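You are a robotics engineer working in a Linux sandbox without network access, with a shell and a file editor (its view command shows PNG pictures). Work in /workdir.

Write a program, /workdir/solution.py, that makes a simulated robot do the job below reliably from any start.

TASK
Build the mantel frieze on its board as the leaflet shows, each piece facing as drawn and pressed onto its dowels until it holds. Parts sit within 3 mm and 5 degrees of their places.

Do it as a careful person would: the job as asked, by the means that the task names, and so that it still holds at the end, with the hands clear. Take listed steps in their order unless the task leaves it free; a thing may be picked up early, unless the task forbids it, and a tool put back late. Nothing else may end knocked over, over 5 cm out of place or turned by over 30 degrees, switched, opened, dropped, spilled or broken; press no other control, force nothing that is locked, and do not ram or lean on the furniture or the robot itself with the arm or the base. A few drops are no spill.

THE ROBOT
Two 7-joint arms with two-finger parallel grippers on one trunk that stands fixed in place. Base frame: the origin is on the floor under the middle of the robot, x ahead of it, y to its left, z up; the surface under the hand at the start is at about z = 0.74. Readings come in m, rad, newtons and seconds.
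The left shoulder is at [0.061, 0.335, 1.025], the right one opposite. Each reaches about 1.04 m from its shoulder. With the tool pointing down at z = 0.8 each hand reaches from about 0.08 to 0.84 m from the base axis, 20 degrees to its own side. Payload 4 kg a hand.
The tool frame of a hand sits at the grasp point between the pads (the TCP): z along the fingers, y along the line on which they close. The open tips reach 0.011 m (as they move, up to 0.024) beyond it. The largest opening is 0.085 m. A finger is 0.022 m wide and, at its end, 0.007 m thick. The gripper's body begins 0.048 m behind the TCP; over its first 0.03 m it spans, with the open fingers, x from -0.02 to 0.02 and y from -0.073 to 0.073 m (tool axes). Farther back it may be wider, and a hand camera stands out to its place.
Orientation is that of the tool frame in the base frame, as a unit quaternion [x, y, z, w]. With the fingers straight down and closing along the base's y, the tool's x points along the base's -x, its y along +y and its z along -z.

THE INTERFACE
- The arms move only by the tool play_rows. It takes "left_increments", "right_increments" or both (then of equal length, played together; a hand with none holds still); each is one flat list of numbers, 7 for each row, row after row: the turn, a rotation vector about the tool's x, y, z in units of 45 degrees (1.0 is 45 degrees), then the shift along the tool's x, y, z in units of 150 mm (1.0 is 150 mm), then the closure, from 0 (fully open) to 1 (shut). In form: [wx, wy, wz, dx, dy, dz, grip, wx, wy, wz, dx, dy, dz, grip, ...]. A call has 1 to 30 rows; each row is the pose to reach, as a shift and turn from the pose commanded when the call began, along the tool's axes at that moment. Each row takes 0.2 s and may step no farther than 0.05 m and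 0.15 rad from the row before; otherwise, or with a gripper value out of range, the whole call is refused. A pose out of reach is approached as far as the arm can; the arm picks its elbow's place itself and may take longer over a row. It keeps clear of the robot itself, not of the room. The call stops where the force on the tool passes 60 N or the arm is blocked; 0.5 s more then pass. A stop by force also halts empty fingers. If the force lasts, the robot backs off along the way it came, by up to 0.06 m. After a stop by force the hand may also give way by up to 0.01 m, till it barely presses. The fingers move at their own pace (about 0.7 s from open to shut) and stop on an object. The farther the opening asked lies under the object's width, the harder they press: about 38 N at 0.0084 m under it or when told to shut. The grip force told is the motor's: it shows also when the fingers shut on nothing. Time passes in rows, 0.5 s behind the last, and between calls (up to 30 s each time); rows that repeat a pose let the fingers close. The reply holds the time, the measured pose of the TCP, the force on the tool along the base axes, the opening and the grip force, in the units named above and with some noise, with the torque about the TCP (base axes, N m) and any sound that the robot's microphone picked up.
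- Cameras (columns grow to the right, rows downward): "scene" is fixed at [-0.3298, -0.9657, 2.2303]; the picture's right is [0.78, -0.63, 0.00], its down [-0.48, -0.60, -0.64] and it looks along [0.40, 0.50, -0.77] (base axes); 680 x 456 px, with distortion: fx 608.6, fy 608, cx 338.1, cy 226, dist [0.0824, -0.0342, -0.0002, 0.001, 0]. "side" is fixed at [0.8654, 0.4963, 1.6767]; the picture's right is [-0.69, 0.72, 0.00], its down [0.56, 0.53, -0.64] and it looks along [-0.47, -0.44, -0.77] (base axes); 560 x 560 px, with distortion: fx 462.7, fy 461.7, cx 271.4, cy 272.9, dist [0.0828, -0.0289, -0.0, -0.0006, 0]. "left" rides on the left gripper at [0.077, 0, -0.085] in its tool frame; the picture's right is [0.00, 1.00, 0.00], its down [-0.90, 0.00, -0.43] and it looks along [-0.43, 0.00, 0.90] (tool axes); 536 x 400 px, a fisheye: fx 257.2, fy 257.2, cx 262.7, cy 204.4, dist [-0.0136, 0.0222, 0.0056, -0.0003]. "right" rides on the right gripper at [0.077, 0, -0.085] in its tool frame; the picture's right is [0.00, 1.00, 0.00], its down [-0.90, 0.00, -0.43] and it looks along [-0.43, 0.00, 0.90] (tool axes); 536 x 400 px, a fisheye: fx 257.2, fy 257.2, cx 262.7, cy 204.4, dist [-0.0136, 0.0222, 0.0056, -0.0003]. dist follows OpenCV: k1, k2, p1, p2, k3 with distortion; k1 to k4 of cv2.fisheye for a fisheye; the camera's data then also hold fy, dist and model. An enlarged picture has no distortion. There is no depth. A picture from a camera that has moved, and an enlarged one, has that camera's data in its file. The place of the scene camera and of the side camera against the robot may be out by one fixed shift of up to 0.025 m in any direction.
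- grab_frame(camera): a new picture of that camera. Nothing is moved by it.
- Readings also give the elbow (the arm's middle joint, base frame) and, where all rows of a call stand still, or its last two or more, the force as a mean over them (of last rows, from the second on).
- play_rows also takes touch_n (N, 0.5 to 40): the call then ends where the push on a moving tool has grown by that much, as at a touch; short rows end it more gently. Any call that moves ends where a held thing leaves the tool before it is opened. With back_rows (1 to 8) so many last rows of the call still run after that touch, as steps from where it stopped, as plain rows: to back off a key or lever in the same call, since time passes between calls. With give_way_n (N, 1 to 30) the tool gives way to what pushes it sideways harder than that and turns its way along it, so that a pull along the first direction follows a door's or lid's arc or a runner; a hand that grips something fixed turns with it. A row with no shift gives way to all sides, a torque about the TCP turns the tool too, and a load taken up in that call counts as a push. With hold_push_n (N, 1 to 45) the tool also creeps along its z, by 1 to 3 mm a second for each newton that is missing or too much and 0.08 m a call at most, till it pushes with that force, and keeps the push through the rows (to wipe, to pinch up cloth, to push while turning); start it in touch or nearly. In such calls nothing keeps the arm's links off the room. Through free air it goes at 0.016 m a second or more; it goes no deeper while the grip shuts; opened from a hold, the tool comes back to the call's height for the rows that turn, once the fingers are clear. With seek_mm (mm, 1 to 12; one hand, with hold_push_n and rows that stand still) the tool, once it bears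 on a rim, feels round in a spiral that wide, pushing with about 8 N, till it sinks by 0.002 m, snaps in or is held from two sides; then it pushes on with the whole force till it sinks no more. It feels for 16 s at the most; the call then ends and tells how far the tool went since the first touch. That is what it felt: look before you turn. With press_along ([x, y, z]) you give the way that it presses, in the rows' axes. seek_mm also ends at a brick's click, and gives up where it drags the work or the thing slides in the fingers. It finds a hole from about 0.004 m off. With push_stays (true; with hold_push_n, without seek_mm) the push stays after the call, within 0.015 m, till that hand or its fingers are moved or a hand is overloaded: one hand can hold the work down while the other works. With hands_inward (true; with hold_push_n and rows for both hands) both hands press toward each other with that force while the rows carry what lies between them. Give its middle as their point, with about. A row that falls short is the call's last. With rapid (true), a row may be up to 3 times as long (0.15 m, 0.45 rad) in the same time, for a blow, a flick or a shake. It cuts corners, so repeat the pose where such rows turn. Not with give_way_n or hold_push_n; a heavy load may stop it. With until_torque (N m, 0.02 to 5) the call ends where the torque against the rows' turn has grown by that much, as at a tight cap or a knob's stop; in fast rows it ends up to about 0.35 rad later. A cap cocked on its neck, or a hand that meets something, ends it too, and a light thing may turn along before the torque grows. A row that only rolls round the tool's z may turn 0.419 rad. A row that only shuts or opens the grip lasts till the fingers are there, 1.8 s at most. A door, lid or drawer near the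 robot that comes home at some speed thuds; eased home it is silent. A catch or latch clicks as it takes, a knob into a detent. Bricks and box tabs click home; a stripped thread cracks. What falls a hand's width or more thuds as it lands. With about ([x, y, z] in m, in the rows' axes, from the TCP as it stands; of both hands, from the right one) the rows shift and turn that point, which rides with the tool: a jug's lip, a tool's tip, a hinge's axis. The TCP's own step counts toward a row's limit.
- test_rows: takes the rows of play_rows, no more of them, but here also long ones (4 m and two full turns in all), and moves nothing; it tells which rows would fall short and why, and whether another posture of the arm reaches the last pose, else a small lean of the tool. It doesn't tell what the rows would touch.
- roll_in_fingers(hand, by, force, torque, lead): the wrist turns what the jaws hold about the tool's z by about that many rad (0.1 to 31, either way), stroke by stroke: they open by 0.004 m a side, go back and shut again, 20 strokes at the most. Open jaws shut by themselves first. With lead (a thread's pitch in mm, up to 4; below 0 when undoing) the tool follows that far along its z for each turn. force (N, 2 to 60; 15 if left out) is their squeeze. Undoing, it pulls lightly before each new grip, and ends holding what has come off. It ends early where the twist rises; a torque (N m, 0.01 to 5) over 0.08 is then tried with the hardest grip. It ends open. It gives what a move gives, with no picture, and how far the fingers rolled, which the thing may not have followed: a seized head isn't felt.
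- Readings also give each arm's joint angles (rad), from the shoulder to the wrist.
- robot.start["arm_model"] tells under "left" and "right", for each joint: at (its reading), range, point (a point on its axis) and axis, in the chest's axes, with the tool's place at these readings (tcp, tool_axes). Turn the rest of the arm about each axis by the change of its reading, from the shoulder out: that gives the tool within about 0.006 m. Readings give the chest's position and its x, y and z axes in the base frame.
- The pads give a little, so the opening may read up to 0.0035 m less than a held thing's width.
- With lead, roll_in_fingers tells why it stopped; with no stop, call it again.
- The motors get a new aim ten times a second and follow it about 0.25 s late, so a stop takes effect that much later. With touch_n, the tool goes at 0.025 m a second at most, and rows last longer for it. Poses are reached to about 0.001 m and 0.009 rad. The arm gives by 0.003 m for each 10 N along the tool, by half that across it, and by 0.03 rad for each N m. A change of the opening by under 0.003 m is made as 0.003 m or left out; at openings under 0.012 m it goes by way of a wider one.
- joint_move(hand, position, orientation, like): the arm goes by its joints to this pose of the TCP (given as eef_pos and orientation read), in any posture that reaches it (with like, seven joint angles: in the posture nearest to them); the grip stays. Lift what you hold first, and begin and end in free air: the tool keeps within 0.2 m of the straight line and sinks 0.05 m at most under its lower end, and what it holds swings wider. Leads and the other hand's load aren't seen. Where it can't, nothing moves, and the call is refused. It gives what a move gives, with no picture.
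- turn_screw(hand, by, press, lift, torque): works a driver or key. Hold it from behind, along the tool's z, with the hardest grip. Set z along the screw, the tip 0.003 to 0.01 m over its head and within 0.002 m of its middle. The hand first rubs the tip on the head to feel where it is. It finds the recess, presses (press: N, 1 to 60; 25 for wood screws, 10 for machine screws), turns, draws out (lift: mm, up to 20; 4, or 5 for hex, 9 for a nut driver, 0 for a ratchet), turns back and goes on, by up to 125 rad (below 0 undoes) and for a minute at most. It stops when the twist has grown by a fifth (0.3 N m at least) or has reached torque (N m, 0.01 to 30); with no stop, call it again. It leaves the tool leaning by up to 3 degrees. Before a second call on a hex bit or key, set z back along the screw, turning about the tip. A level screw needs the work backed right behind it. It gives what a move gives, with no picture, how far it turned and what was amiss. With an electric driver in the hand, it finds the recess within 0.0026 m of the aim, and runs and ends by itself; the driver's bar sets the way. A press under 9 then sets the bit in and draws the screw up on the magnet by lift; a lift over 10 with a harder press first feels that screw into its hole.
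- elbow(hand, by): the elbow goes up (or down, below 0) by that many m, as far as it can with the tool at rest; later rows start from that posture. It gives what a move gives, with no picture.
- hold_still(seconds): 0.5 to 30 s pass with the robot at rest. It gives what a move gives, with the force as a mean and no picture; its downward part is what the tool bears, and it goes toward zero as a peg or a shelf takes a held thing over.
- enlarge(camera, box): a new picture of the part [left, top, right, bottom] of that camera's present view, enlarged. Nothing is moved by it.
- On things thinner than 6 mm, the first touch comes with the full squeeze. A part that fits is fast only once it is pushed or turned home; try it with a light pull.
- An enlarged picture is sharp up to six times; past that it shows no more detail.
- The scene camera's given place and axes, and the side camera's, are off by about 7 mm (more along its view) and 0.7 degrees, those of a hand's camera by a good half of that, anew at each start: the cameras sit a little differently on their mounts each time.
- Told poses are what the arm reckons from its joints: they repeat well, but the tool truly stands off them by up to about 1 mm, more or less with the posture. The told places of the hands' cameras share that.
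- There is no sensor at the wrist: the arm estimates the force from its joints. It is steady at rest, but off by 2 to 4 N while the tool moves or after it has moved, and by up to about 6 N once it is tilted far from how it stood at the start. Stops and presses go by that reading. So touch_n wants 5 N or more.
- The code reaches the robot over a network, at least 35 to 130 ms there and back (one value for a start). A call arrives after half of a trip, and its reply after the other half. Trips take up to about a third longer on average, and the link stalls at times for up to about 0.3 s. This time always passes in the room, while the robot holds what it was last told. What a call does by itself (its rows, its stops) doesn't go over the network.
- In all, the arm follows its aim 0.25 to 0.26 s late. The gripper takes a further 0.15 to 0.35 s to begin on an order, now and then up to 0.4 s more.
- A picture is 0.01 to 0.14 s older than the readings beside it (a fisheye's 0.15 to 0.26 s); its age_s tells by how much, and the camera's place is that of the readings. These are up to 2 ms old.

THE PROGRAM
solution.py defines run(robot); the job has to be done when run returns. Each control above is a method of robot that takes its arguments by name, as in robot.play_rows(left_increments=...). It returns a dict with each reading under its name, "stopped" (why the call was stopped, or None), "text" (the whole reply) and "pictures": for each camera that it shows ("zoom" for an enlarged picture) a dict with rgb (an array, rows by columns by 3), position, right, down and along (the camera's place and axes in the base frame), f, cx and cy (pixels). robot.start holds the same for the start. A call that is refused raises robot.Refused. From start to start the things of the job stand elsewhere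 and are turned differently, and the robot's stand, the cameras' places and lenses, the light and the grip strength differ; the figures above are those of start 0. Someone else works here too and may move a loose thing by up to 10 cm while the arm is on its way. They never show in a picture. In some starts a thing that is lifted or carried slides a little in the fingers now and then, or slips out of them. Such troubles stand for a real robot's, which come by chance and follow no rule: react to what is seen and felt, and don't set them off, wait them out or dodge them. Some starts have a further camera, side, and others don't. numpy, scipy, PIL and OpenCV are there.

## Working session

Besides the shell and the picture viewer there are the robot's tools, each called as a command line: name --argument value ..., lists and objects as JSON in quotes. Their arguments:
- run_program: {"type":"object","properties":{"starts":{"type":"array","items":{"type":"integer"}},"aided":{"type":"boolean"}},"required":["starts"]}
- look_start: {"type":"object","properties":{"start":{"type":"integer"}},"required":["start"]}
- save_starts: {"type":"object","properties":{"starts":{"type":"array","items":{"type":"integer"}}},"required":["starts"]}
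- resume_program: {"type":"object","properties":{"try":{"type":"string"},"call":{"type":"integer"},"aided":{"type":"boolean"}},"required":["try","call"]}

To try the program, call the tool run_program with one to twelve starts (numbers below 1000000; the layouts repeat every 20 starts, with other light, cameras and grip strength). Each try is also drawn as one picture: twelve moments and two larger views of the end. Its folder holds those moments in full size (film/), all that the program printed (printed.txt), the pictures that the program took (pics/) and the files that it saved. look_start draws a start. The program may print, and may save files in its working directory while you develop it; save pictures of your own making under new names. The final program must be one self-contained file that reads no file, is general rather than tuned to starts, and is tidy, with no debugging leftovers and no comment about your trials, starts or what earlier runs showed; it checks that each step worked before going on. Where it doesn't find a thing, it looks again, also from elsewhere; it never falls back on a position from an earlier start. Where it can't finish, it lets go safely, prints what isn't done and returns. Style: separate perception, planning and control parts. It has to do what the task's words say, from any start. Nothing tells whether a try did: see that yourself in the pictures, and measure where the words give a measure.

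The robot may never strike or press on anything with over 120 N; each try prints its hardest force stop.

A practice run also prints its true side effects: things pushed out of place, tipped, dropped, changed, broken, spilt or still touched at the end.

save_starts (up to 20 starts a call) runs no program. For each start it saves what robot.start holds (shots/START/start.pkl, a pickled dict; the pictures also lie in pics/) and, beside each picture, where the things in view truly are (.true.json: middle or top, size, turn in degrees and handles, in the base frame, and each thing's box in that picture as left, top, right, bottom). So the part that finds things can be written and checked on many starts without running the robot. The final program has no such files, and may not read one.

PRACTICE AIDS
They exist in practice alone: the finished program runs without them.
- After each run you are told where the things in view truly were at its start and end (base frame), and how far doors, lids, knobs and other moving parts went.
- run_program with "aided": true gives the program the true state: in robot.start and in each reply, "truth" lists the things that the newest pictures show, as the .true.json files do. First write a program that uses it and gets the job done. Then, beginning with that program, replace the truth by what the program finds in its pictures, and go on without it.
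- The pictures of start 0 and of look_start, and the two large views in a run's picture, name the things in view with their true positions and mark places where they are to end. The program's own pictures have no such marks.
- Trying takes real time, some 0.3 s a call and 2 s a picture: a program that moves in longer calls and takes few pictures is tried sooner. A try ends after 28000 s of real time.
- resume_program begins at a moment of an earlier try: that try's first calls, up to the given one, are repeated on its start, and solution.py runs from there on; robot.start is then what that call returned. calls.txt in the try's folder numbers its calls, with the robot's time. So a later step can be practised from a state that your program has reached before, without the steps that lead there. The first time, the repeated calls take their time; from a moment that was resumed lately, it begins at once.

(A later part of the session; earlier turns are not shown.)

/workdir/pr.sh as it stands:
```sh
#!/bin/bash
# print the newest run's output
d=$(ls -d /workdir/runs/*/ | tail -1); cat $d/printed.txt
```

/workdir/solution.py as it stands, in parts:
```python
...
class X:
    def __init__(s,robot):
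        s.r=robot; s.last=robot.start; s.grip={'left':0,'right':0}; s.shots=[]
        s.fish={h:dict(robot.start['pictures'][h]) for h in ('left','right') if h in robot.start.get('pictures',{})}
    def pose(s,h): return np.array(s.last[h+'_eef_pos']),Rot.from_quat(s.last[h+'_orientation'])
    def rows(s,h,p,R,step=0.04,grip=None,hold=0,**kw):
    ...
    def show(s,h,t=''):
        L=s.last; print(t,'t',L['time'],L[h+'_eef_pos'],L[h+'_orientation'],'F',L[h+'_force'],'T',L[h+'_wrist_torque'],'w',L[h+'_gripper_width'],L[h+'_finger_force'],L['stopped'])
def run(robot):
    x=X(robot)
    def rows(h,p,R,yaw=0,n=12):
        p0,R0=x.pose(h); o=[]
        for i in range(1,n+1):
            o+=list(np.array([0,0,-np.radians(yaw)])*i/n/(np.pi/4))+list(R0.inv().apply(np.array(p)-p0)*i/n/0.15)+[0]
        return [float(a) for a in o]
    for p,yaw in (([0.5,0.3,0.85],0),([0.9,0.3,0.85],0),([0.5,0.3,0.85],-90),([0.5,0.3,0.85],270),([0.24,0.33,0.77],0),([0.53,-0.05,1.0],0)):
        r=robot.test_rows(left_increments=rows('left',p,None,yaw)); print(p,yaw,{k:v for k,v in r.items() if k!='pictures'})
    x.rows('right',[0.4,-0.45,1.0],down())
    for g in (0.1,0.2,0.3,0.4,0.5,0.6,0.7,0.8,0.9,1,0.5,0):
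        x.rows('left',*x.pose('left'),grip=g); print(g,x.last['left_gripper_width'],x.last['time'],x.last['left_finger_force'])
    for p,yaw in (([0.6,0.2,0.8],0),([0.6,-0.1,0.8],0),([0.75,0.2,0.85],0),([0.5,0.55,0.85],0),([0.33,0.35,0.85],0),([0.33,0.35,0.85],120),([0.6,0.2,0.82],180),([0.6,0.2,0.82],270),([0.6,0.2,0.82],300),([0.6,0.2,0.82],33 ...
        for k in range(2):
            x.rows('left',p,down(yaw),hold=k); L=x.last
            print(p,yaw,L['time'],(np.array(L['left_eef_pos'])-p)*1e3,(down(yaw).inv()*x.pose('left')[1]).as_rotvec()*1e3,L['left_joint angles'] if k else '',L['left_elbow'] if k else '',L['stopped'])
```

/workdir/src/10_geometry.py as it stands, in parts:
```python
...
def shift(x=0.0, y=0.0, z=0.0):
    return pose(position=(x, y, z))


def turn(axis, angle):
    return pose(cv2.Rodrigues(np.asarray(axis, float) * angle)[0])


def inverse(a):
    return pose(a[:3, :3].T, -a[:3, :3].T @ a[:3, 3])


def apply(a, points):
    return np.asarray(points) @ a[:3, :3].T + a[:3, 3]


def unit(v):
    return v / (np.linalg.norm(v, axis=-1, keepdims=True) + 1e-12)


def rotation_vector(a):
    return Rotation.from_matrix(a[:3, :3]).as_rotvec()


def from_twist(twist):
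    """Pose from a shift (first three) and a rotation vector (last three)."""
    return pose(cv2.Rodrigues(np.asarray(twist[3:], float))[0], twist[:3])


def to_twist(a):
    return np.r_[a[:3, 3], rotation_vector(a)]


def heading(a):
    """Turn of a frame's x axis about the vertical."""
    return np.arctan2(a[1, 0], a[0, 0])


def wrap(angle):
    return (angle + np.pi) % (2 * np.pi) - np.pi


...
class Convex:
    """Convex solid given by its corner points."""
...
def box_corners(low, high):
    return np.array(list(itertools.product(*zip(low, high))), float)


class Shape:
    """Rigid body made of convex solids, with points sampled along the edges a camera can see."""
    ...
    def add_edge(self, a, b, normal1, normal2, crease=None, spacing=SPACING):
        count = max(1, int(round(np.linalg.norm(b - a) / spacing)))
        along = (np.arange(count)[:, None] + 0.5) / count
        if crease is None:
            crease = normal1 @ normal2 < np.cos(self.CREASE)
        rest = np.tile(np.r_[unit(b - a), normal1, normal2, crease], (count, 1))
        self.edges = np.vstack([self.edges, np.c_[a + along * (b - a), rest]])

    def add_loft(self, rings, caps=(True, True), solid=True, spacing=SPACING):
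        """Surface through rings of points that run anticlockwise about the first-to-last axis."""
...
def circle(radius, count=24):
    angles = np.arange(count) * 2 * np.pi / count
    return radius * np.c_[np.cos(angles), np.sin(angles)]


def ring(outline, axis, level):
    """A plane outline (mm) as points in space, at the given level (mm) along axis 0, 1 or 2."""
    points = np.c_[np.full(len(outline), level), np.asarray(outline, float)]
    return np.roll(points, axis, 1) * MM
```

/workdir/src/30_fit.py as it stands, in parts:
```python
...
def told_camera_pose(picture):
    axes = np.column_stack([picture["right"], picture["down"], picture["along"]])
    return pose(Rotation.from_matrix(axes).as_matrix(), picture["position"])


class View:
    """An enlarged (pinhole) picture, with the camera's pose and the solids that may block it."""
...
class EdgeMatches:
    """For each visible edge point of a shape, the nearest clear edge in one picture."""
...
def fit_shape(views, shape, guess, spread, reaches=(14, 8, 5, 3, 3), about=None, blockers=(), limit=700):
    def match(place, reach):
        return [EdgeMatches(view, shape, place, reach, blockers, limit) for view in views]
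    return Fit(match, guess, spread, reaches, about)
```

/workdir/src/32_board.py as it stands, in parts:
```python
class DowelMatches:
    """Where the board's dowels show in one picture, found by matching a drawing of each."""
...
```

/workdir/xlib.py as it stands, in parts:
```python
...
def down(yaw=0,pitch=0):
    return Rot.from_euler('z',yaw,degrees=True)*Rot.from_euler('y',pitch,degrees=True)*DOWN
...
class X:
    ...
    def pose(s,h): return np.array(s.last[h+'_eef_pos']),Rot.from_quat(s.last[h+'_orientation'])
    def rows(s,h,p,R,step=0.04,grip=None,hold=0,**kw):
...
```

run_program --starts '[1]'

```text
start 1: the program ran to its end; ended at 55 s after 39 calls; force stops 0; side effects: none; picture: runs/006_start1/film.png
truly, at the start (base frame, m): grooved block middle [0.501, 0.645, 0.748], turned -91.0 degrees; grooved block middle [0.55, 0.392, 0.748], turned -90.0 degrees; grooved block middle [0.738, 0.544, 0.748], turned 102.0 degrees; grooved block middle [0.745, 0.384, 0.748], turned -132.0 degrees; round rosette middle [0.409, 0.365, 0.747], turned 1.0 degrees; round rosette middle [0.654, 0.441, 0.747], turned -125.0 degrees; round rosette middle [0.6, 0.576, 0.747], turned 9.0 degrees; dark flat band middle [0.36, 0.075, 0.751], turned -89.0 degrees; toothed strip middle [0.581, -0.319, 0.748], turned 64.0 degrees; toothed strip middle [0.7, -0.191, 0.748], turned -123.0 degrees; toothed strip middle [0.427, -0.397, 0.748], turned -28.0 degrees; toothed strip middle [0.631, -0.171, 0.748], turned 6.0 degrees; rounded moulding middle [0.408, 0.08, 0.753], turned -91.0 degrees; tall block middle [0.574, -0.157, 0.747], turned -105.0 degrees; tall block middle [0.511, -0.21, 0.747], turned 176.0 degrees; tall block middle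 [0.503, -0.365, 0.747], turned 48.0 degrees
truly, at the end (base frame, m): grooved block middle [0.501, 0.645, 0.748], turned -91.0 degrees; grooved block middle [0.55, 0.392, 0.748], turned -90.0 degrees; grooved block middle [0.738, 0.544, 0.748], turned 102.0 degrees; grooved block middle [0.745, 0.384, 0.748], turned -132.0 degrees; round rosette middle [0.409, 0.365, 0.747], turned 1.0 degrees; round rosette middle [0.654, 0.441, 0.747], turned -125.0 degrees; round rosette middle [0.6, 0.576, 0.747], turned 9.0 degrees; dark flat band middle [0.36, 0.075, 0.751], turned -89.0 degrees; toothed strip middle [0.581, -0.319, 0.748], turned 64.0 degrees; toothed strip middle [0.7, -0.191, 0.748], turned -123.0 degrees; toothed strip middle [0.427, -0.397, 0.748], turned -28.0 degrees; toothed strip middle [0.631, -0.171, 0.748], turned 6.0 degrees; rounded moulding middle [0.408, 0.08, 0.753], turned -91.0 degrees; tall block middle [0.574, -0.157, 0.747], turned -105.0 degrees; tall block middle [0.511, -0.21, 0.747], turned 176.0 degrees; tall block middle [0.503, -0.365, 0.747], turned 48.0 degrees
rm would meet the other arm; short by 0.018 m and 0.0 rad; no clear posture reaches the last pose from here; it does with the tool turned by [-0.262, 0.0, 0.0] rad about the base axes)'}
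0.1 0.0765 4.3 0.0
0.2 0.0683 5.3 0.2
0.3 0.0592 6.4 0.1
0.4 0.0513 8.0 0.2
0.5 0.0425 9.2 0.1
0.6 0.0343 10.3 0.1
0.7 0.0255 11.5 0.1
0.8 0.0177 12.6 0.0
0.9 0.0088 13.8 0.1
1 0.0 14.9 26.6
0.5 0.0428 16.3 0.1
0 0.0853 17.7 0.2
[0.6, 0.2, 0.8] 0 20.6 [0.5 1.5 0.4] [0. 0. 0.]   None
[0.6, 0.2, 0.8] 0 22.3 [-1.1 -0.9 -0.9] [0. 0. 0.] [0.002, 0.887, -0.431, 1.41, 0.414, 0.935, 2.602] [0.3839, 0.3348, 1.2929] None
[0.6, -0.1, 0.8] 0 25.2 [ 1.3  0.3 -0.1] [0. 0. 0.]   None
[0.6, -0.1, 0.8] 0 26.9 [-0.7 -1.   0.6] [0. 0. 0.] [0.567, 1.196, -0.393, 0.656, 0.375, 1.335, 2.334] [0.3929, 0.1251, 1.1808] None
[0.75, 0.2, 0.85] 0 29.2 [-0.4 -0.4 -0.3] [4. 2. 2.]   None
[0.75, 0.2, 0.85] 0 30.2 [0.9 0.9 0. ] [0. 0. 0.] [0.105, 1.21, -0.414, 0.457, 0.386, 1.51, 2.859] [0.4511, 0.295, 1.176] None
[0.5, 0.55, 0.85] 0 33.8 [-0.5 -1.1  1.2] [-4.  0.  0.]   None
[0.5, 0.55, 0.85] 0 35.5 [-0.3  0.7  0.1] [-6.  0. -2.] [-1.002, 0.866, -0.956, 1.609, 0.784, 1.089, 2.971] [0.2239, 0.6011, 1.3019] None
[0.33, 0.35, 0.85] 0 37.5 [-1.1 -0.2  0.4] [-2. -6. -2.]   None
[0.33, 0.35, 0.85] 0 38.4 [ 0.6 -0.6  0.6] [ 7.9999  5.9999 -2.    ] [-0.894, 0.504, -1.077, 2.311, 0.7, 0.709, 2.445] [0.1771, 0.4899, 1.3959] None
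[0.33, 0.35, 0.85] 120 42.0 [ 0.   0.6 -0.6] [-0.7321  2.7321  0.0254]   None
[0.33, 0.35, 0.85] 120 42.9 [-0.1  0.4  0.6] [ 1.4647 -5.4662  2.7585] [-0.463, 0.309, -0.471, 2.328, 0.274, 0.555, 0.826] [0.1689, 0.3912, 1.427] None
[0.6, 0.2, 0.82] 180 45.1 [ 0.7 -0.8  0.3] [-0. -4. -2.]   None
[0.6, 0.2, 0.82] 180 46.1 [-0.6  0.2  0.4] [-2.  0.  2.] [0.176, 0.806, -0.101, 1.405, 0.091, 0.934, -0.3] [0.36, 0.282, 1.316] None
[0.6, 0.2, 0.82] 270 49.0 [ 0.2 -0.5 -0.5] [-8.4865  2.8288 -0.    ]   None
[0.6, 0.2, 0.82] 270 50.0 [-0.7  0.3  0.8] [-0.     -2.8269  1.4134] [0.408, 0.812, 0.316, 1.417, -0.283, 0.956, -1.592] [0.3439, 0.213, 1.3131] None
[0.6, 0.2, 0.82] 300 51.3 [ 0.2  0.2 -0.6] [ 5.1963 -3.0001  0.0254]   None
[0.6, 0.2, 0.82] 300 52.3 [ 0.   0.1 -0.2] [-4.1962  4.7321  0.0254] [0.489, 0.834, 0.457, 1.417, -0.396, 0.983, -2.035] [0.3397, 0.188, 1.3059] None
[0.6, 0.2, 0.82] 330 53.6 [ 0.2 -0.3  0.8] [-2.4486 -1.4137  2.2422]   None
[0.6, 0.2, 0.82] 330 54.6 [-0.1 -0.3 -0.4] [ 4.8974  2.8275 -6.0001] [0.536, 0.855, 0.56, 1.415, -0.494, 1.018, -2.491] [0.3381, 0.1721, 1.2979] None
```

```bash
cd /workdir; ./pr.sh | head -19 | cut -c1-700
```

```text
[0.5, 0.3, 0.85] 0 {'stopped': None, 'text': 'every row is in reach', 'every row is in reach': ''}
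[0.9, 0.3, 0.85] 0 {'stopped': None, 'text': 'left hand would fall short: row 9, 10, 11, 12 (row 9: joint 4, 7 at its end (1 is at the shoulder); short by 0.03 m and 0.0 rad; no clear posture reaches the last pose from here)', 'left hand would fall short': 'row 9, 10, 11, 12 (row 9: joint 4, 7 at its end (1 is at the shoulder); short by 0.03 m and 0.0 rad; no clear posture reaches the last pose from here)'}
[0.5, 0.3, 0.85] -90 {'stopped': None, 'text': 'left hand would fall short: row 10, 11, 12 (row 10: joint 6, 7 at its end (1 is at the shoulder); short by 0.016 m and 0.122 rad; another posture of the arm reaches the last pose)', 'left hand would fall short': 'row 10, 11, 12 (row 10: joint 6, 7 at its end (1 is at the shoulder); short by 0.016 m and 0.122 rad; another posture of the arm reaches the last pose)'}
[0.5, 0.3, 0.85] 270 {'stopped': None, 'text': 'every row is in reach', 'every row is in reach': ''}
[0.24, 0.33, 0.77] 0 {'stopped': None, 'text': 'left hand would fall short: row 11, 12 (row 11: joint 4 at its end (1 is at the shoulder); short by 0.027 m and 0.0 rad; no clear posture reaches the last pose from here; it does with the tool turned by [-0.192, 0.192, 0.0] rad about the base axes)', 'left hand would fall short': 'row 11, 12 (row 11: joint 4 at its end (1 is at the shoulder); short by 0.027 m and 0.0 rad; no clear posture reaches the last pose from here; it does with the tool turned by [-0.192, 0.192, 0.0] rad about the base axes)'}
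[0.53, -0.05, 1.0] 0 {'stopped': None, 'text': 'left hand would fall short: row 10, 11, 12 (row 10: the arm would meet the other arm; short by 0.018 m and 0.0 rad; no clear posture reaches the last pose from here; it does with the tool turned by [-0.262, 0.0, 0.0] rad about the base axes)', 'left hand would fall short': 'row 10, 11, 12 (row 10: the arm would meet the other arm; short by 0.018 m and 0.0 rad; no clear posture reaches the last pose from here; it does with the tool turned by [-0.262, 0.0, 0.0] rad about the base axes)'}
0.1 0.0765 4.3 0.0
0.2 0.0683 5.3 0.2
0.3 0.0592 6.4 0.1
0.4 0.0513 8.0 0.2
0.5 0.0425 9.2 0.1
0.6 0.0343 10.3 0.1
0.7 0.0255 11.5 0.1
0.8 0.0177 12.6 0.0
0.9 0.0088 13.8 0.1
1 0.0 14.9 26.6
0.5 0.0428 16.3 0.1
0 0.0853 17.7 0.2
[0.6, 0.2, 0.8] 0 20.6 [0.5 1.5 0.4] [0. 0. 0.]   None
```

```bash
cd /workdir; cat > e5.py <<'E'
def run(robot):
    x=X(robot); h='left'
    x.rows('right',[0.4,-0.45,1.0],down())
    cp,cR=x.pose(h); cp=np.array(robot.start['arm_model'][h]['tcp'])*0+cp
    def go(p,R,step=0.04,hold=0):
        nonlocal cp,cR
        d=cR.inv().apply(np.array(p)-cp); w=(cR.inv()*R).as_rotvec()
        n=int(max(1,np.ceil(np.linalg.norm(d)/step),np.ceil(np.linalg.norm(w)/0.14))); rows=[]
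        for i in list(range(1,n+1))+[n]*hold: rows+=list(w*i/n/(np.pi/4))+list(d*i/n/0.15)+[0]
        x.last=robot.play_rows(left_increments=[float(a) for a in rows]); cp,cR=np.array(p),R
    def e(): return np.r_[(x.pose(h)[0]-cp)*1e3,(x.pose(h)[1]*cR.inv()).as_rotvec()*1e3].round(1)
    for p in ([0.6,0.2,0.82],[0.6,-0.05,0.82]):
        go(p,down()); print('move',e())
        for k in range(2):
            x.last=robot.hold_still(seconds=0.7); print(' still',e())
        go(p,down(),hold=2); print(' same',e())
        for d in ([.5,0,0],[.5,0,0],[.5,0,0],[-.5,0,0],[-.5,0,0],[-.5,0,0],[0,.5,0],[0,.5,0],[0,-.5,0],[0,-.5,0],[0,0,-10],[0,0,-10],[0,0,20]):
            go(cp+np.array(d)*1e-3,down(),step=0.005,hold=2); print(' ',d,e(),x.last['left_force'])
E
cat xlib.py e5.py > solution.py
```

```text
(no output)
```

run_program --starts '[1]'

```text
start 1: the program ran to its end; ended at 48 s after 35 calls; force stops 0; side effects: none; picture: runs/007_start1/film.png
truly, at the start (base frame, m): grooved block middle [0.501, 0.645, 0.748], turned -91.0 degrees; grooved block middle [0.55, 0.392, 0.748], turned -90.0 degrees; grooved block middle [0.738, 0.544, 0.748], turned 102.0 degrees; grooved block middle [0.745, 0.384, 0.748], turned -132.0 degrees; round rosette middle [0.409, 0.365, 0.747], turned 1.0 degrees; round rosette middle [0.654, 0.441, 0.747], turned -125.0 degrees; round rosette middle [0.6, 0.576, 0.747], turned 9.0 degrees; dark flat band middle [0.36, 0.075, 0.751], turned -89.0 degrees; toothed strip middle [0.581, -0.319, 0.748], turned 64.0 degrees; toothed strip middle [0.7, -0.191, 0.748], turned -123.0 degrees; toothed strip middle [0.427, -0.397, 0.748], turned -28.0 degrees; toothed strip middle [0.631, -0.171, 0.748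], turned 6.0 degrees; rounded moulding middle [0.408, 0.08, 0.753], turned -91.0 degrees; tall block middle [0.574, -0.157, 0.747], turned -105.0 degrees; tall block middle [0.511, -0.21, 0.747], turned 176.0 degrees; tall block middle [0.503, -0.365, 0.747], turned 48.0 degrees
truly, at the end (base frame, m): grooved block middle [0.501, 0.645, 0.748], turned -91.0 degrees; grooved block middle [0.55, 0.392, 0.748], turned -90.0 degrees; grooved block middle [0.738, 0.544, 0.748], turned 102.0 degrees; grooved block middle [0.745, 0.384, 0.748], turned -132.0 degrees; round rosette middle [0.409, 0.365, 0.747], turned 1.0 degrees; round rosette middle [0.654, 0.441, 0.747], turned -125.0 degrees; round rosette middle [0.6, 0.576, 0.747], turned 9.0 degrees; dark flat band middle [0.36, 0.075, 0.751], turned -89.0 degrees; toothed strip middle [0.581, -0.319, 0.748], turned 64.0 degrees; toothed strip middle [0.7, -0.191, 0.748], turned -123.0 degrees; toothed strip middle [0.427, -0.397, 0.748], turned -28.0 degrees; toothed strip middle [0.631, -0.171, 0.748], turned 6.0 degrees; rounded moulding middle [0.408, 0.08, 0.753], turned -91.0 degrees; tall block middle [0.574, -0.157, 0.747], turned -105.0 degrees; tall block middle [0.511, -0.21, 0.747], turned 176.0 degrees; tall block middle [0.503, -0.365, 0.747], turned 48.0 degrees
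move [ 0.1  0.4 -0.1  2.   2.   0. ]
 still [-0.1  0.3 -0.2  0.   0.   0. ]
 still [-0.1  0.3 -0.2  0.   0.   0. ]
 same [-0.1  0.3 -0.2  0.   0.   0. ]
  [0.5, 0, 0] [ 0.2  0.7 -0.3  0.   0.   0. ] [-0.9, 1.3, 0.1]
  [0.5, 0, 0] [-0.3  0.7 -0.2  0.   0.   0. ] [-0.7, 1.2, 0.1]
  [0.5, 0, 0] [ 0.2  0.7 -0.2  0.   0.   0. ] [-0.2, 1.3, 0.1]
  [-0.5, 0, 0] [ 0.3  0.6 -0.1  0.   0.   0. ] [-0.7, 1.3, -0.1]
  [-0.5, 0, 0] [ 0.7  0.6 -0.3  0.   0.   0. ] [-0.5, 1.4, 0.1]
  [-0.5, 0, 0] [ 0.2  0.1 -0.3  0.   0.   0. ] [-0.4, 1.4, 0.1]
  [0, 0.5, 0] [ 0.   0.5 -0.2  0.   0.   0. ] [-0.7, 1.1, 0.0]
  [0, 0.5, 0] [-0.1  0.  -0.3  0.   0.   0. ] [-0.6, 1.2, -0.1]
  [0, -0.5, 0] [ 0.   0.5 -0.3  0.   0.   0. ] [-0.7, 1.2, -0.1]
  [0, -0.5, 0] [ 0.4  0.2 -0.1  0.   0.   0. ] [-0.7, 1.6, 0.0]
  [0, 0, -10] [-0.1  0.9  0.1  0.   0.   0. ] [-0.2, 1.7, 0.5]
  [0, 0, -10] [ 0.5  0.4 -0.2  0.   0.   0. ] [-0.5, 1.3, 0.5]
  [0, 0, 20] [-0.5  0.4  0.2  0.   0.   0. ] [-0.4, 1.9, 0.3]
move [ 0.2  0.9 -0.4  4.   0.   2. ]
 still [-0.2  0.3 -0.4  0.   0.   0. ]
 still [-0.2  0.3 -0.3  0.   0.   0. ]
 same [-0.2  0.3 -0.3  0.   0.   0. ]
  [0.5, 0, 0] [-0.3  0.3 -0.2  0.   0.   0. ] [-1.4, 0.5, 0.1]
  [0.5, 0, 0] [-0.7  0.3  0.   0.   0.   0. ] [-1.3, 0.5, 0.3]
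  [0.5, 0, 0] [-0.2  0.7 -0.1  0.   0.   0. ] [-1.1, 0.4, 0.0]
  [-0.5, 0, 0] [0.4 0.7 0.  0.  0.  0. ] [-0.8, 0.3, 0.3]
  [-0.5, 0, 0] [-0.2  0.3  0.1  0.   0.   0. ] [-0.8, 0.2, 0.2]
  [-0.5, 0, 0] [0.2 0.3 0.  0.  0.  0. ] [-0.5, 0.3, 0.4]
  [0, 0.5, 0] [0.2 1.  0.  0.  0.  0. ] [-0.9, 0.4, 0.2]
  [0, 0.5, 0] [ 0.2  0.4 -0.1  0.   0.   0. ] [-0.6, 0.3, 0.1]
  [0, -0.5, 0] [ 0.2  0.9 -0.1  0.   0.   0. ] [-0.7, 0.2, 0.1]
  [0, -0.5, 0] [ 0.3  0.2 -0.2  0.   0.   0. ] [-0.8, 0.4, 0.5]
  [0, 0, -10] [-0.2  0.3 -0.3  0.   0.   0. ] [-0.3, 0.6, 0.9]
  [0, 0, -10] [ 0.   0.1 -0.4  0.   0.   0. ] [-1.4, 0.4, 1.7]
  [0, 0, 20] [-0.2  0.5 -0.1  0.   0.   0. ] [-0.5, 1.3, 1.2]
```

```bash
cd /workdir; cat > src/20_parts.py <<'E'
# ======================================================================================
# The kit and the leaflet (sizes in mm).  The board's frame lies in the middle of its face,
# x toward the cornice, y along the frieze, z up.  A piece's frame lies in its underside,
# between its dowel holes, and is parallel to the board's when the piece is in its place.
# ======================================================================================

BOARD_HALF = np.array([89.0, 215.0])
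BOARD_THICKNESS = 16.0
DOWEL_HEIGHT = 8.1
THICK_DOWEL, THIN_DOWEL = 3.8, 2.85
COLUMNS = (180.0, 60.0, -60.0, -180.0)


def rectangle(half_a, half_b, middle=0.0):
    return np.array([(-1, -1), (1, -1), (1, 1), (-1, 1)]) * (half_a, half_b) + (middle, 0)


def add_bevelled_bar(shape, half_x, height, bevel, middle=0.0):
    outline = rectangle(half_x, 24, middle)
    top = rectangle(half_x - bevel, 24 - bevel, middle)
    shape.add_loft([ring(outline, 2, 0), ring(outline, 2, height - bevel), ring(top, 2, height)])


def grooved_block_shape():
    shape, outline = Shape(), [(-24, 0), (24, 0)]
    for y in (16, 0, -16):
        ridge = [(y + 8, 10.5), (y + 4, 14), (y - 4, 14)]
        outline += ridge
        section = [(y - 8, 0), (y + 8, 0), *ridge, (y - 8, 10.5)]
        shape.solids.append(Convex(np.vstack([ring(section, 0, -35), ring(section, 0, 24)])))
    outline.append((-24, 10.5))
    shape.add_loft([ring(outline, 0, -35), ring(outline, 0, 24)], caps=(True, False), solid=False)
    add_bevelled_bar(shape, 5.5, 17, 0.5, middle=29.5)
    x, y, z = shape.edges[:, :3].T / MM
    shape.edges = shape.edges[(np.abs(x - 24) > 0.01) | (z > 10.5)]     # the cap has no seam
    return shape


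def rosette_shape():
    shape = Shape()
    section = [(21, 0), (21, 10.4), (19.5, 13), (17.5, 13), (15.5, 10), (12.5, 10), (10.8, 12.5),
               (9, 12.5), (7, 10.3), (5, 13.3)]
    rings = [ring(circle(radius, 32), 2, z) for radius, z in section]
    shape.add_loft(rings, solid=False)
    shape.solids.append(Convex(np.vstack([rings[0], ring(circle(21, 32), 2, 10)])))
    shoulder = np.abs(shape.edges[:, 2] - 10.4 * MM) < 0.01 * MM
    shape.edges[shoulder, 12] = 0       # rounded: it only shows in outline
    return shape


def toothed_strip_shape():
    shape = Shape()
    add_bevelled_bar(shape, 6.5, 16, 0.7)
    for y in np.arange(-20, 21, 8):
        shape.add_loft([ring(circle(3.55, 16) + (y, 11.5), 0, -16.5),
                        ring(circle(2.2, 16) + (y, 11.5), 0, -6.5)], caps=(True, False))
    return shape


def tall_block_shape():
    shape = Shape()
    outline = [(-24, 0), (24, 0), (24, 31), (21, 34), (-21, 34), (-24, 31)]
    shape.add_loft([ring(outline, 0, -7), ring(outline, 0, 7)])
    return shape


def strip_shape(top):
    """A long strip, from the (x, z) points of its upper side in order of rising x."""
    shape, length = Shape(), BOARD_HALF[1]
    outline = [(0, top[0][0])] + [(z, x) for x, z in top] + [(0, top[-1][0])]
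    shape.add_loft([ring(outline, 1, -length), ring(outline, 1, length)], solid=False)
    for (x0, z0), (x1, z1) in zip(top, top[1:]):
        if x1 > x0:
            section = [(0, x0), (0, x1), (z0, x0), (z1, x1)]
            shape.solids.append(Convex(np.vstack([ring(section, 1, -length), ring(section, 1, length)])))
    return shape


class Kind:
    """One kind of piece: its shape, its dowel holes, and the places it takes on the board."""

    def __init__(self, name, shape, boxes, holes, dowel, row, columns, turns=1, away=0):
        self.name, self.shape, self.dowel = name, shape, dowel
        self.boxes = np.array(boxes, float) * MM        # (low, high) corners; the first is gripped
        self.low, self.high = self.boxes[:, 0].min(0), self.boxes[:, 1].max(0)
        self.middle = (self.low + self.high) / 2
        self.hull = Convex(np.vstack([shape.corners, shape.edges[:, :3]]))
        self.holes = np.array(holes, float)
        self.slots = [shift(row * MM, y * MM) for y in columns]
        self.turns = turns      # how many turns about its z look the same
        self.away = away        # along x, the side that is clear of neighbours when it goes on
        self.is_long = self.high[1] > 0.1
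        for hole in self.holes:
            rim = ring(circle(dowel + 0.3, 16) + hole, 2, 0)
            for a, b in zip(rim, np.roll(rim, -1, 0)):
                shape.add_edge(a, b, -EZ, -EZ, True)


QUARTER_ROUND = [(4 - 12 * np.cos(a), 14 + 12 * np.sin(a)) for a in np.arange(7) * 15 * DEG]
CORNICE_TOP = [(-15, 38), (-3, 38), (-3, 40), (0, 40), (2, 43), (9, 47), (11, 52), (15, 52)]

GROOVED = Kind("grooved block", grooved_block_shape(),
               [((-35, -24, 0), (35, 24, 11)), ((-35, -24, 0), (35, 24, 14)), ((24, -24, 0), (35, 24, 17))],
               [(-18, 0), (18, 0)], THICK_DOWEL, -7.7, COLUMNS)
ROSETTE = Kind("rosette", rosette_shape(), [((-21, -21, 0), (21, 21, 11)), ((-21, -21, 0), (21, 21, 13.5))],
               [(0, 0)], THICK_DOWEL, -7.7, (120, 0, -120), turns=24)
BAND = Kind("dark band", strip_shape([(-7, 21), (-6, 22), (6, 22), (7, 21)]), [((-7, -215, 0), (7, 215, 22))],
            [(0, -120), (0, 120)], THIN_DOWEL, -50.3, (0,), turns=2, away=-1)
TOOTHED = Kind("toothed strip", toothed_strip_shape(),
               [((-6.5, -24, 0), (6.5, 24, 16)), ((-16.5, -24, 8), (0, 24, 15))],
               [(0, -14), (0, 14)], THIN_DOWEL, -64.4, COLUMNS, away=-1)
MOULDING = Kind("rounded moulding", strip_shape(QUARTER_ROUND + [(8, 26)]), [((-8, -215, 0), (8, 215, 26))],
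                [(0, -150), (0, 150)], THIN_DOWEL, 36.0, (0,), away=1)
TALL = Kind("tall block", tall_block_shape(), [((-7, -24, 0), (7, 24, 31)), ((-7, -24, 0), (7, 24, 34))],
            [(0, -14), (0, 14)], THIN_DOWEL, 51.6, COLUMNS, turns=2, away=1)
CORNICE = Kind("cornice", strip_shape(CORNICE_TOP), [((-15, -215, 0), (15, 215, 38)), ((0, -215, 0), (15, 215, 52))],
               [(0, -120), (0, 120)], THICK_DOWEL, 74.2, (0,), away=1)

LEAFLET_ORDER = (GROOVED, ROSETTE, BAND, TOOTHED, MOULDING, TALL, CORNICE)
SMALL_KINDS = tuple(kind for kind in LEAFLET_ORDER if not kind.is_long)
LONG_KINDS = tuple(kind for kind in LEAFLET_ORDER if kind.is_long)
DOWELS = np.array([(*(slot[:2, 3] / MM + hole), kind.dowel)
                   for kind in LEAFLET_ORDER for slot in kind.slots for hole in kind.holes])


def board_outline():
    shape, corners = Shape(), ring(rectangle(*BOARD_HALF), 2, 0)
    for a, b in zip(corners, np.roll(corners, -1, 0)):
        shape.add_edge(a, b, EZ, unit(np.cross(b - a, EZ)), spacing=2.5 * MM)
    return shape


BOARD_OUTLINE = board_outline()


# The hand, in its tool frame.

MAX_OPENING = 0.0853


def finger_reach(opening):
    """How far the fingertips stand beyond the TCP: they swing on links as they close."""
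    return np.sqrt(0.0575 ** 2 - (opening / 2 - 0.0055) ** 2) - 0.033


def hand_boxes(opening, slack=0.0):
    """(low, high) corners of boxes round the hand; the slack is room for the fingers to open by."""
    inner, outer, tip = opening / 2, (opening + slack) / 2, finger_reach(opening)
    boxes = []
    for thickness, back, front, half_width in ((0.0075, 0.018, 0, 0.011), (0.015, 0.040, 0.018, 0.011),
                                               (0.032, 0.075, 0.040, 0.020)):
        for near, far in ((inner, outer + thickness), (-outer - thickness, -inner)):
            boxes.append(((-half_width, near, tip - back), (half_width, far, tip - front)))
    return np.array(boxes + [((-0.020, -0.073, -0.080), (0.020, 0.073, -0.048)),
                             ((-0.040, -0.045, -0.150), (0.040, 0.045, -0.065)),
                             ((0.030, -0.028, -0.135), (0.105, 0.028, -0.068)),
                             ((-0.075, -0.075, -0.220), (0.075, 0.075, -0.145)),
                             ((-0.055, -0.055, -0.360), (0.055, 0.055, -0.220))])


E
cat > src/60_control.py <<'E'
# ======================================================================================
# Control: the arms, through the robot's calls
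# ======================================================================================

class Arm:
    """One arm: its readings, the pose it was last told to take, and its camera."""

    def __init__(self, name, start):
        self.name = name
        self.side = 1 if name == "left" else -1
        self.read(start)
        self.aim = self.pose
        self.opening = MAX_OPENING
        self.lens = start["pictures"][name]
        self.told_mount = inverse(self.pose) @ told_camera_pose(self.lens)
        self.mount = self.told_mount
        self.reach = Reach(start["arm_model"][name], start)

    def read(self, reply):
        rotation = Rotation.from_quat(reply[self.name + "_orientation"]).as_matrix()
        self.pose = pose(rotation, reply[self.name + "_eef_pos"])
        self.force = np.array(reply.get(self.name + "_mean force", reply[self.name + "_force"]))
        self.width = reply[self.name + "_gripper_width"]
        self.joints = np.array(reply[self.name + "_joint angles"])

    def rows(self, poses):
        back, closure = inverse(self.aim), float(np.clip(1 - self.opening / MAX_OPENING, 0, 1))
        twists = [to_twist(back @ p) for p in poses]
        return [float(v) for t in twists for v in (*t[3:] / (np.pi / 4), *t[:3] / 0.15, closure)]

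    def lens_box(self, points):
        """The part of the fisheye picture that holds these points."""
        x, y, z = apply(inverse(self.pose @ self.mount), points).T
        radius = np.hypot(x, y) + 1e-9
        angle = np.arctan2(radius, z)
        bent = angle * np.polyval([*self.lens["dist"][::-1], 1], angle ** 2) * self.lens["f"] / radius
        pixels = np.c_[x * bent + self.lens["cx"], y * bent + self.lens["cy"]]
        size = np.array(self.lens["rgb"].shape[1::-1])
        low = np.clip(pixels.min(0), 0, size - 40)
        return [int(v) for v in (*low, *np.clip(pixels.max(0), low + 39, size - 1))]


class Body:
    """Both arms.  Paths are lists of tool poses in the base frame, one for each row."""

    def __init__(self, robot):
        self.robot = robot
        self.arms = [Arm(name, robot.start) for name in ("left", "right")]
        self.reply = robot.start

    def other(self, arm):
        return self.arms[1 - self.arms.index(arm)]

    def _take(self, reply):
        self.reply = reply
        for arm in self.arms:
            arm.read(reply)

    def play(self, paths, pressing=False, **options):
        """Play the paths ({arm: poses}) together; False if the robot stopped them early."""
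        length = max(len(poses) for poses in paths.values())
        paths = {arm: poses + poses[-1:] * (length - len(poses)) for arm, poses in paths.items()}
        for first in range(0, length, 20):
            part = {arm: poses[first:first + 20] for arm, poses in paths.items()}
            self._take(self.robot.play_rows(
                **{arm.name + "_increments": arm.rows(poses) for arm, poses in part.items()}, **options))
            stopped = self.reply["stopped"]
            for arm, poses in part.items():
                miss = to_twist(inverse(poses[-1]) @ arm.pose)
                if stopped or "hold_push_n" in options:
                    arm.aim = arm.pose
                elif pressing:
                    arm.aim = poses[-1]
                else:       # the readings scatter round the true aim, so they are averaged in
                    share = 0.4 if np.linalg.norm(miss[:3]) < 1.5 * MM else 0.8
                    arm.aim = poses[-1] @ from_twist(share * miss)
            if stopped:
                return False
        return True

    def within_reach(self, paths):
        length = min(30, max(len(poses) for poses in paths.values()))
        rows = {arm.name + "_increments": arm.rows([poses[i] for i in np.linspace(0, len(poses) - 1, length).round().astype(int)])
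                for arm, poses in paths.items()}
        return "fall short" not in self.robot.test_rows(**rows)["text"]

    def glide(self, goals, step=0.02, rest=2, **options):
        """Straight moves ({arm: pose}) that take equal time."""
        count = max(len(straight(arm.aim, goal, step)) for arm, goal in goals.items())
        return self.play({arm: straight(arm.aim, goal, step, count) + [goal] * rest
                          for arm, goal in goals.items()}, **options)

    def set_fingers(self, openings):
        for arm, opening in openings.items():
            arm.opening = opening
        self.play({arm: [arm.aim] for arm in openings}, pressing=True)

    def look(self, arm, points):
        """An enlarged picture round these points; the view also tells where the tool was."""
        picture = self.robot.enlarge(camera=arm.name, box=arm.lens_box(points))["pictures"]["zoom"]
        tool = told_camera_pose(picture) @ inverse(arm.told_mount)
        tool[:3, 3] = arm.pose[:3, 3]
        hand = [(tool, Convex(box_corners(*box)), 1.0 * MM) for box in hand_boxes(arm.width)[:8]]
        view = View(picture, tool @ arm.mount, hand)
        view.tool = tool
        return view


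E
cat > src/40_reach.py <<'E'
# ======================================================================================
# Planning, part 1: what an arm can reach, and paths
# ======================================================================================

HAND_DOWN = turn(EY, np.pi)


def hand_pose(position, yaw=0.0, pitch=0.0):
    """Tool pointing down, turned by yaw; a positive pitch swings the camera's side down."""
    return shift(*position) @ turn(EZ, yaw) @ turn(EY, -pitch) @ HAND_DOWN


def straight(start, goal, step, count=None, turn_step=0.12):
    twist = to_twist(inverse(start) @ goal)
    count = count or int(np.ceil(max(np.linalg.norm(twist[:3]) / step,
                                     np.linalg.norm(twist[3:]) / turn_step, 0.5)))
    return [start @ from_twist(twist * (k + 1) / count) for k in range(count)]


class Reach:
    """The arm as shoulder, elbow and wrist, with the elbow up and a little outward."""

    def __init__(self, model, start):
        axes, origin = np.array(start["chest axes"]), np.array(start["chest position"])
        points = np.array(model["point"]) @ axes + origin
        tcp = np.array(model["tcp"]) @ axes + origin
        self.shoulder, self.side = points[1], np.sign(points[1, 1])
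        self.upper, self.fore = np.linalg.norm(points[[3, 5]] - points[[1, 3]], axis=1)
        self.hand = np.linalg.norm(tcp - points[5])
        self.limits = np.array(model["range"])[:, 1]
        tool = pose((np.array(model["tool_axes"]) @ axes).T, tcp)
        self.roll_sign = np.sign(np.array(model["axis"][6]) @ axes @ tool[:3, 2])
        self.roll_zero = 0.0
        self.roll_zero = model["at"][6] - self._roll(tool, unit(points[5] - points[3]))

    def wrist(self, tools):
        return tools[..., :3, 3] - self.hand * tools[..., :3, 2]

    def _roll(self, tools, forearm):
        across, along = (tools[..., :3, 1] * forearm).sum(-1), (tools[..., :3, 0] * forearm).sum(-1)
        return wrap(self.roll_zero - self.roll_sign * np.arctan2(across, along))

    def joints(self, tools):
        """Distance from shoulder to wrist, bend of the wrist and roll of the last joint."""
        line = self.wrist(tools) - self.shoulder
        span = np.linalg.norm(line, axis=-1, keepdims=True)
        line = line / span
        foot = np.clip((self.upper ** 2 - self.fore ** 2 + span ** 2) / (2 * span), 0, self.upper)
        outward = self.side * unit(np.cross(EZ, line))
        upward = self.side * np.cross(line, outward)
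        elbow = foot * line + np.sqrt(self.upper ** 2 - foot ** 2) * unit(upward + 0.25 * outward)
        forearm = unit(span * line - elbow)
        bend = np.arccos(np.clip((forearm * tools[..., :3, 2]).sum(-1), -1, 1))
        return span[..., 0], bend, self._roll(tools, forearm)


E
cat > src/34_calibrate.py <<'E'
def fit_board(view, guess, spread, reaches, blockers=()):
    def match(place, reach):
        found = [DowelMatches(view, place, 0.4 * reach, blockers)]
        if reach < 10:
            found.append(EdgeMatches(view, BOARD_OUTLINE, place, reach, blockers))
        return found
    return Fit(match, guess, spread, reaches)


def solve_mount(views, fits, mount, board):
    """The camera's true pose on the hand, and the board's, from the board as fitted in each view."""
    arm_scatter = np.diag(np.repeat([0.25 * MM, 0.001], 3) ** 2)
    sightings = [(view.tool, inverse(view.camera) @ fit.pose,
                  np.linalg.cholesky(np.linalg.inv(fit.covariance + arm_scatter)).T)
                 for view, fit in zip(views, fits)]

    def misses(change):
        camera, place = mount @ from_twist(change[:6]), board @ from_twist(change[6:])
        return np.concatenate([weight @ to_twist(inverse(place) @ tool @ camera @ seen)
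                               for tool, seen, weight in sightings]
                              + [change[:3] / (6 * MM), change[3:6] / 0.02, rotation_vector(place)[:2] / 0.002])

    change = least_squares(misses, np.zeros(12), x_scale=MM, loss="soft_l1", f_scale=2).x
    return mount @ from_twist(change[:6]), board @ from_twist(change[6:]), np.sqrt(np.mean(misses(change) ** 2))


E
cat > build.sh <<'E'
#!/bin/bash
# build.sh [extra files]: concatenates the sources
cd /workdir; cat src/*.py "$@" > solution.py; python3 -m py_compile solution.py
E
chmod +x build.sh
cat > xl2.py <<'E'
import pickle,time
np.set_printoptions(precision=4,suppress=True,linewidth=170)
SHOTS=[]
def keep(v,tag,**k):
    SHOTS.append(dict(rgb=v.rgb,f=v.f,cx=v.centre[0],cy=v.centre[1],camera=v.camera,tool=v.tool,tag=tag,**k)); return v
def tw(T): return (to_twist(T)*[1e3,1e3,1e3,57.3,57.3,57.3]).round(2)
def say(body,arm,t=''):
    r=body.reply; print(t,'t',r['time'],'p',arm.pose[:3,3],'F',arm.force,'T',r[arm.name+'_wrist_torque'],'w',arm.width,r[arm.name+'_finger_force'],r['stopped'],{k:v for k,v in r.items() if not k.startswith(('left_','right_','chest','left j','right j')) and k not in('text','time','stopped','pictures','truth')})
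def aim_camera(arm,P,dist,yaw,pitch):
    T=hand_pose((0,0,0),yaw,pitch); C=T@arm.mount
    T[:3,3]=P-C[:3,2]*dist-C[:3,3]; return T
def goto(body,arm,T,long=None):
    A=arm.aim; y0=heading(A@inverse(HAND_DOWN)); y1=heading(T@inverse(HAND_DOWN))
    r1=arm.reach.joints(T)[2]; want=-(r1-arm.joints[6])*arm.reach.roll_sign
    d=wrap(y1-y0); d+=2*np.pi*np.round((want-d)/(2*np.pi))
    n=int(np.ceil(max(abs(d)/0.1,np.linalg.norm(T[:3,3]-A[:3,3])/0.04,1)))+4
    rest=rotation_vector(inverse(turn(EZ,d)@A)@T); path=[]
    for k in range(1,n+1):
        s=k/n; Q=turn(EZ,d*s)@A@from_twist(np.r_[0,0,0,rest*s]); Q[:3,3]=A[:3,3]*(1-s)+T[:3,3]*s; path.append(Q)
    if not body.within_reach({arm:path}): print('not in reach',T[:3,3],d)
    return body.play({arm:path+[T]*2})
def calibrate(body,arm,B):
    V=[];F=[]
    for yaw,pitch,y in ((0,0,.13),(80,-15,.13),(170,0,.11),(0,-25,.03),(0,22,.05)):
        P=apply(B,[0,y*arm.side,0])
        goto(body,arm,aim_camera(arm,P,0.22,yaw*DEG*arm.side,pitch*DEG))
        v=body.look(arm,apply(arm.pose@arm.mount,box_corners((-.45,-.55,1),(.45,.3,1)))); f=fit_board(v,B,[.005,.005,.004,.01,.01,.02],(16,5,3))
        V.append(v);F.append(f); print(yaw,pitch,round(f.support,2),tw(inverse(B)@f.pose),arm.joints[5:],np.array(arm.reach.joints(arm.pose)))
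    arm.mount,arm.board,rms=solve_mount(V,F,arm.mount,B)
    print(arm.name,'mount',tw(inverse(arm.told_mount)@arm.mount),'board',tw(arm.board),rms)
    for v,f in zip(V,F): print('   ',tw(inverse(arm.board)@v.tool@arm.mount@inverse(v.camera)@f.pose))
def park(body,arm): goto(body,arm,hand_pose((0.42,0.42*arm.side,1.0),0.4*arm.side))
E
cat > e6.py <<'E'
def run(robot):
    body=Body(robot); L,R=body.arms
    B=pose(np.eye(3),[0.6095,0.0995,0.757])
    park(body,R); calibrate(body,L,B); park(body,L)
    calibrate(body,R,B); park(body,R)
    arm=L
    P=np.array([0.501,0.645,0.75]); G=shift(.501,.645,.74)@turn(EZ,-1*DEG)
    goto(body,arm,hand_pose(P+[0,0,0.07],0))
    v=keep(body.look(arm,P+box_corners([-.045]*3,[.045]*3)*[1,1,.3]),'pick')
    fs=[fit_shape([v],GROOVED.shape,G@turn(EZ,a),[.003,.003,.002,.002,.002,.05],(24,14,8,5,3,3)) for a in (0,np.pi)]
    f=max(fs,key=lambda f:f.support); G=f.pose; print([f.support for f in fs],tw(G))
    G=shift(*G[:3,3])@turn(EZ,heading(G))
    g=hand_pose((0,0,0.002+finger_reach(0.048)),0)
    body.set_fingers({arm:0.064})
    goto(body,arm,shift(z=.04)@G@g); body.glide({arm:G@g}); say(body,arm,'down')
    body.set_fingers({arm:0.0}); say(body,arm,'shut')
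    body.glide({arm:shift(z=.08)@G@g}); say(body,arm,'up')
    S=arm.board@GROOVED.slots[0]
    goto(body,arm,shift(z=.06)@S@g); body.glide({arm:shift(z=.022)@S@g})
    v=keep(body.look(arm,apply(S,box_corners((-.06,-.06,0),(.045,.06,.035)))),'hover')
    f=fit_shape([v],GROOVED.shape,v.tool@inverse(g),[.002,.001,.002,.01,.03,.01],(14,8,5,3,3)); g2=inverse(f.pose)@v.tool
    print('in hand',f.support,tw(g@inverse(g2)))
    fb=fit_board(v,arm.board,[.0005]*3+[.002]*3,(5,3),[(f.pose,GROOVED.hull,1*MM)]); print('board',fb.support,fb.matches[0].count,tw(inverse(arm.board)@fb.pose))
    S=fb.pose@GROOVED.slots[0]
    body.glide({arm:shift(z=.011)@S@g2}); say(body,arm,'11')
    for z in (8,6,4,2,0,-2,-4,-6,-8,-10):
        body.glide({arm:shift(z=z*MM)@S@g2},pressing=True); say(body,arm,f'{z} {tw(inverse(S)@arm.pose@inverse(g2))}')
    v=keep(body.look(arm,apply(S,box_corners((-.06,-.06,0),(.045,.06,.035)))),'pressed')
    body.glide({arm:shift(z=0*MM)@S@g2},pressing=True); say(body,arm,'0')
    body.glide({arm:shift(z=2*MM)@S@g2},pressing=True); say(body,arm,'pull')
    body.glide({arm:shift(z=0*MM)@S@g2},pressing=True); say(body,arm,'0')
    body.set_fingers({arm:0.06}); body.glide({arm:shift(z=.05)@S@g2})
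    v=keep(body.look(arm,apply(S,box_corners((-.06,-.06,0),(.045,.06,.035)))),'after')
    f=fit_shape([v],GROOVED.shape,S,[.002]*3+[.03]*3); print('after',f.support,tw(inverse(S)@f.pose))
    pickle.dump(SHOTS,open('shots.pkl','wb'))
E
./build.sh xl2.py e6.py
```

```text
(no output)
```

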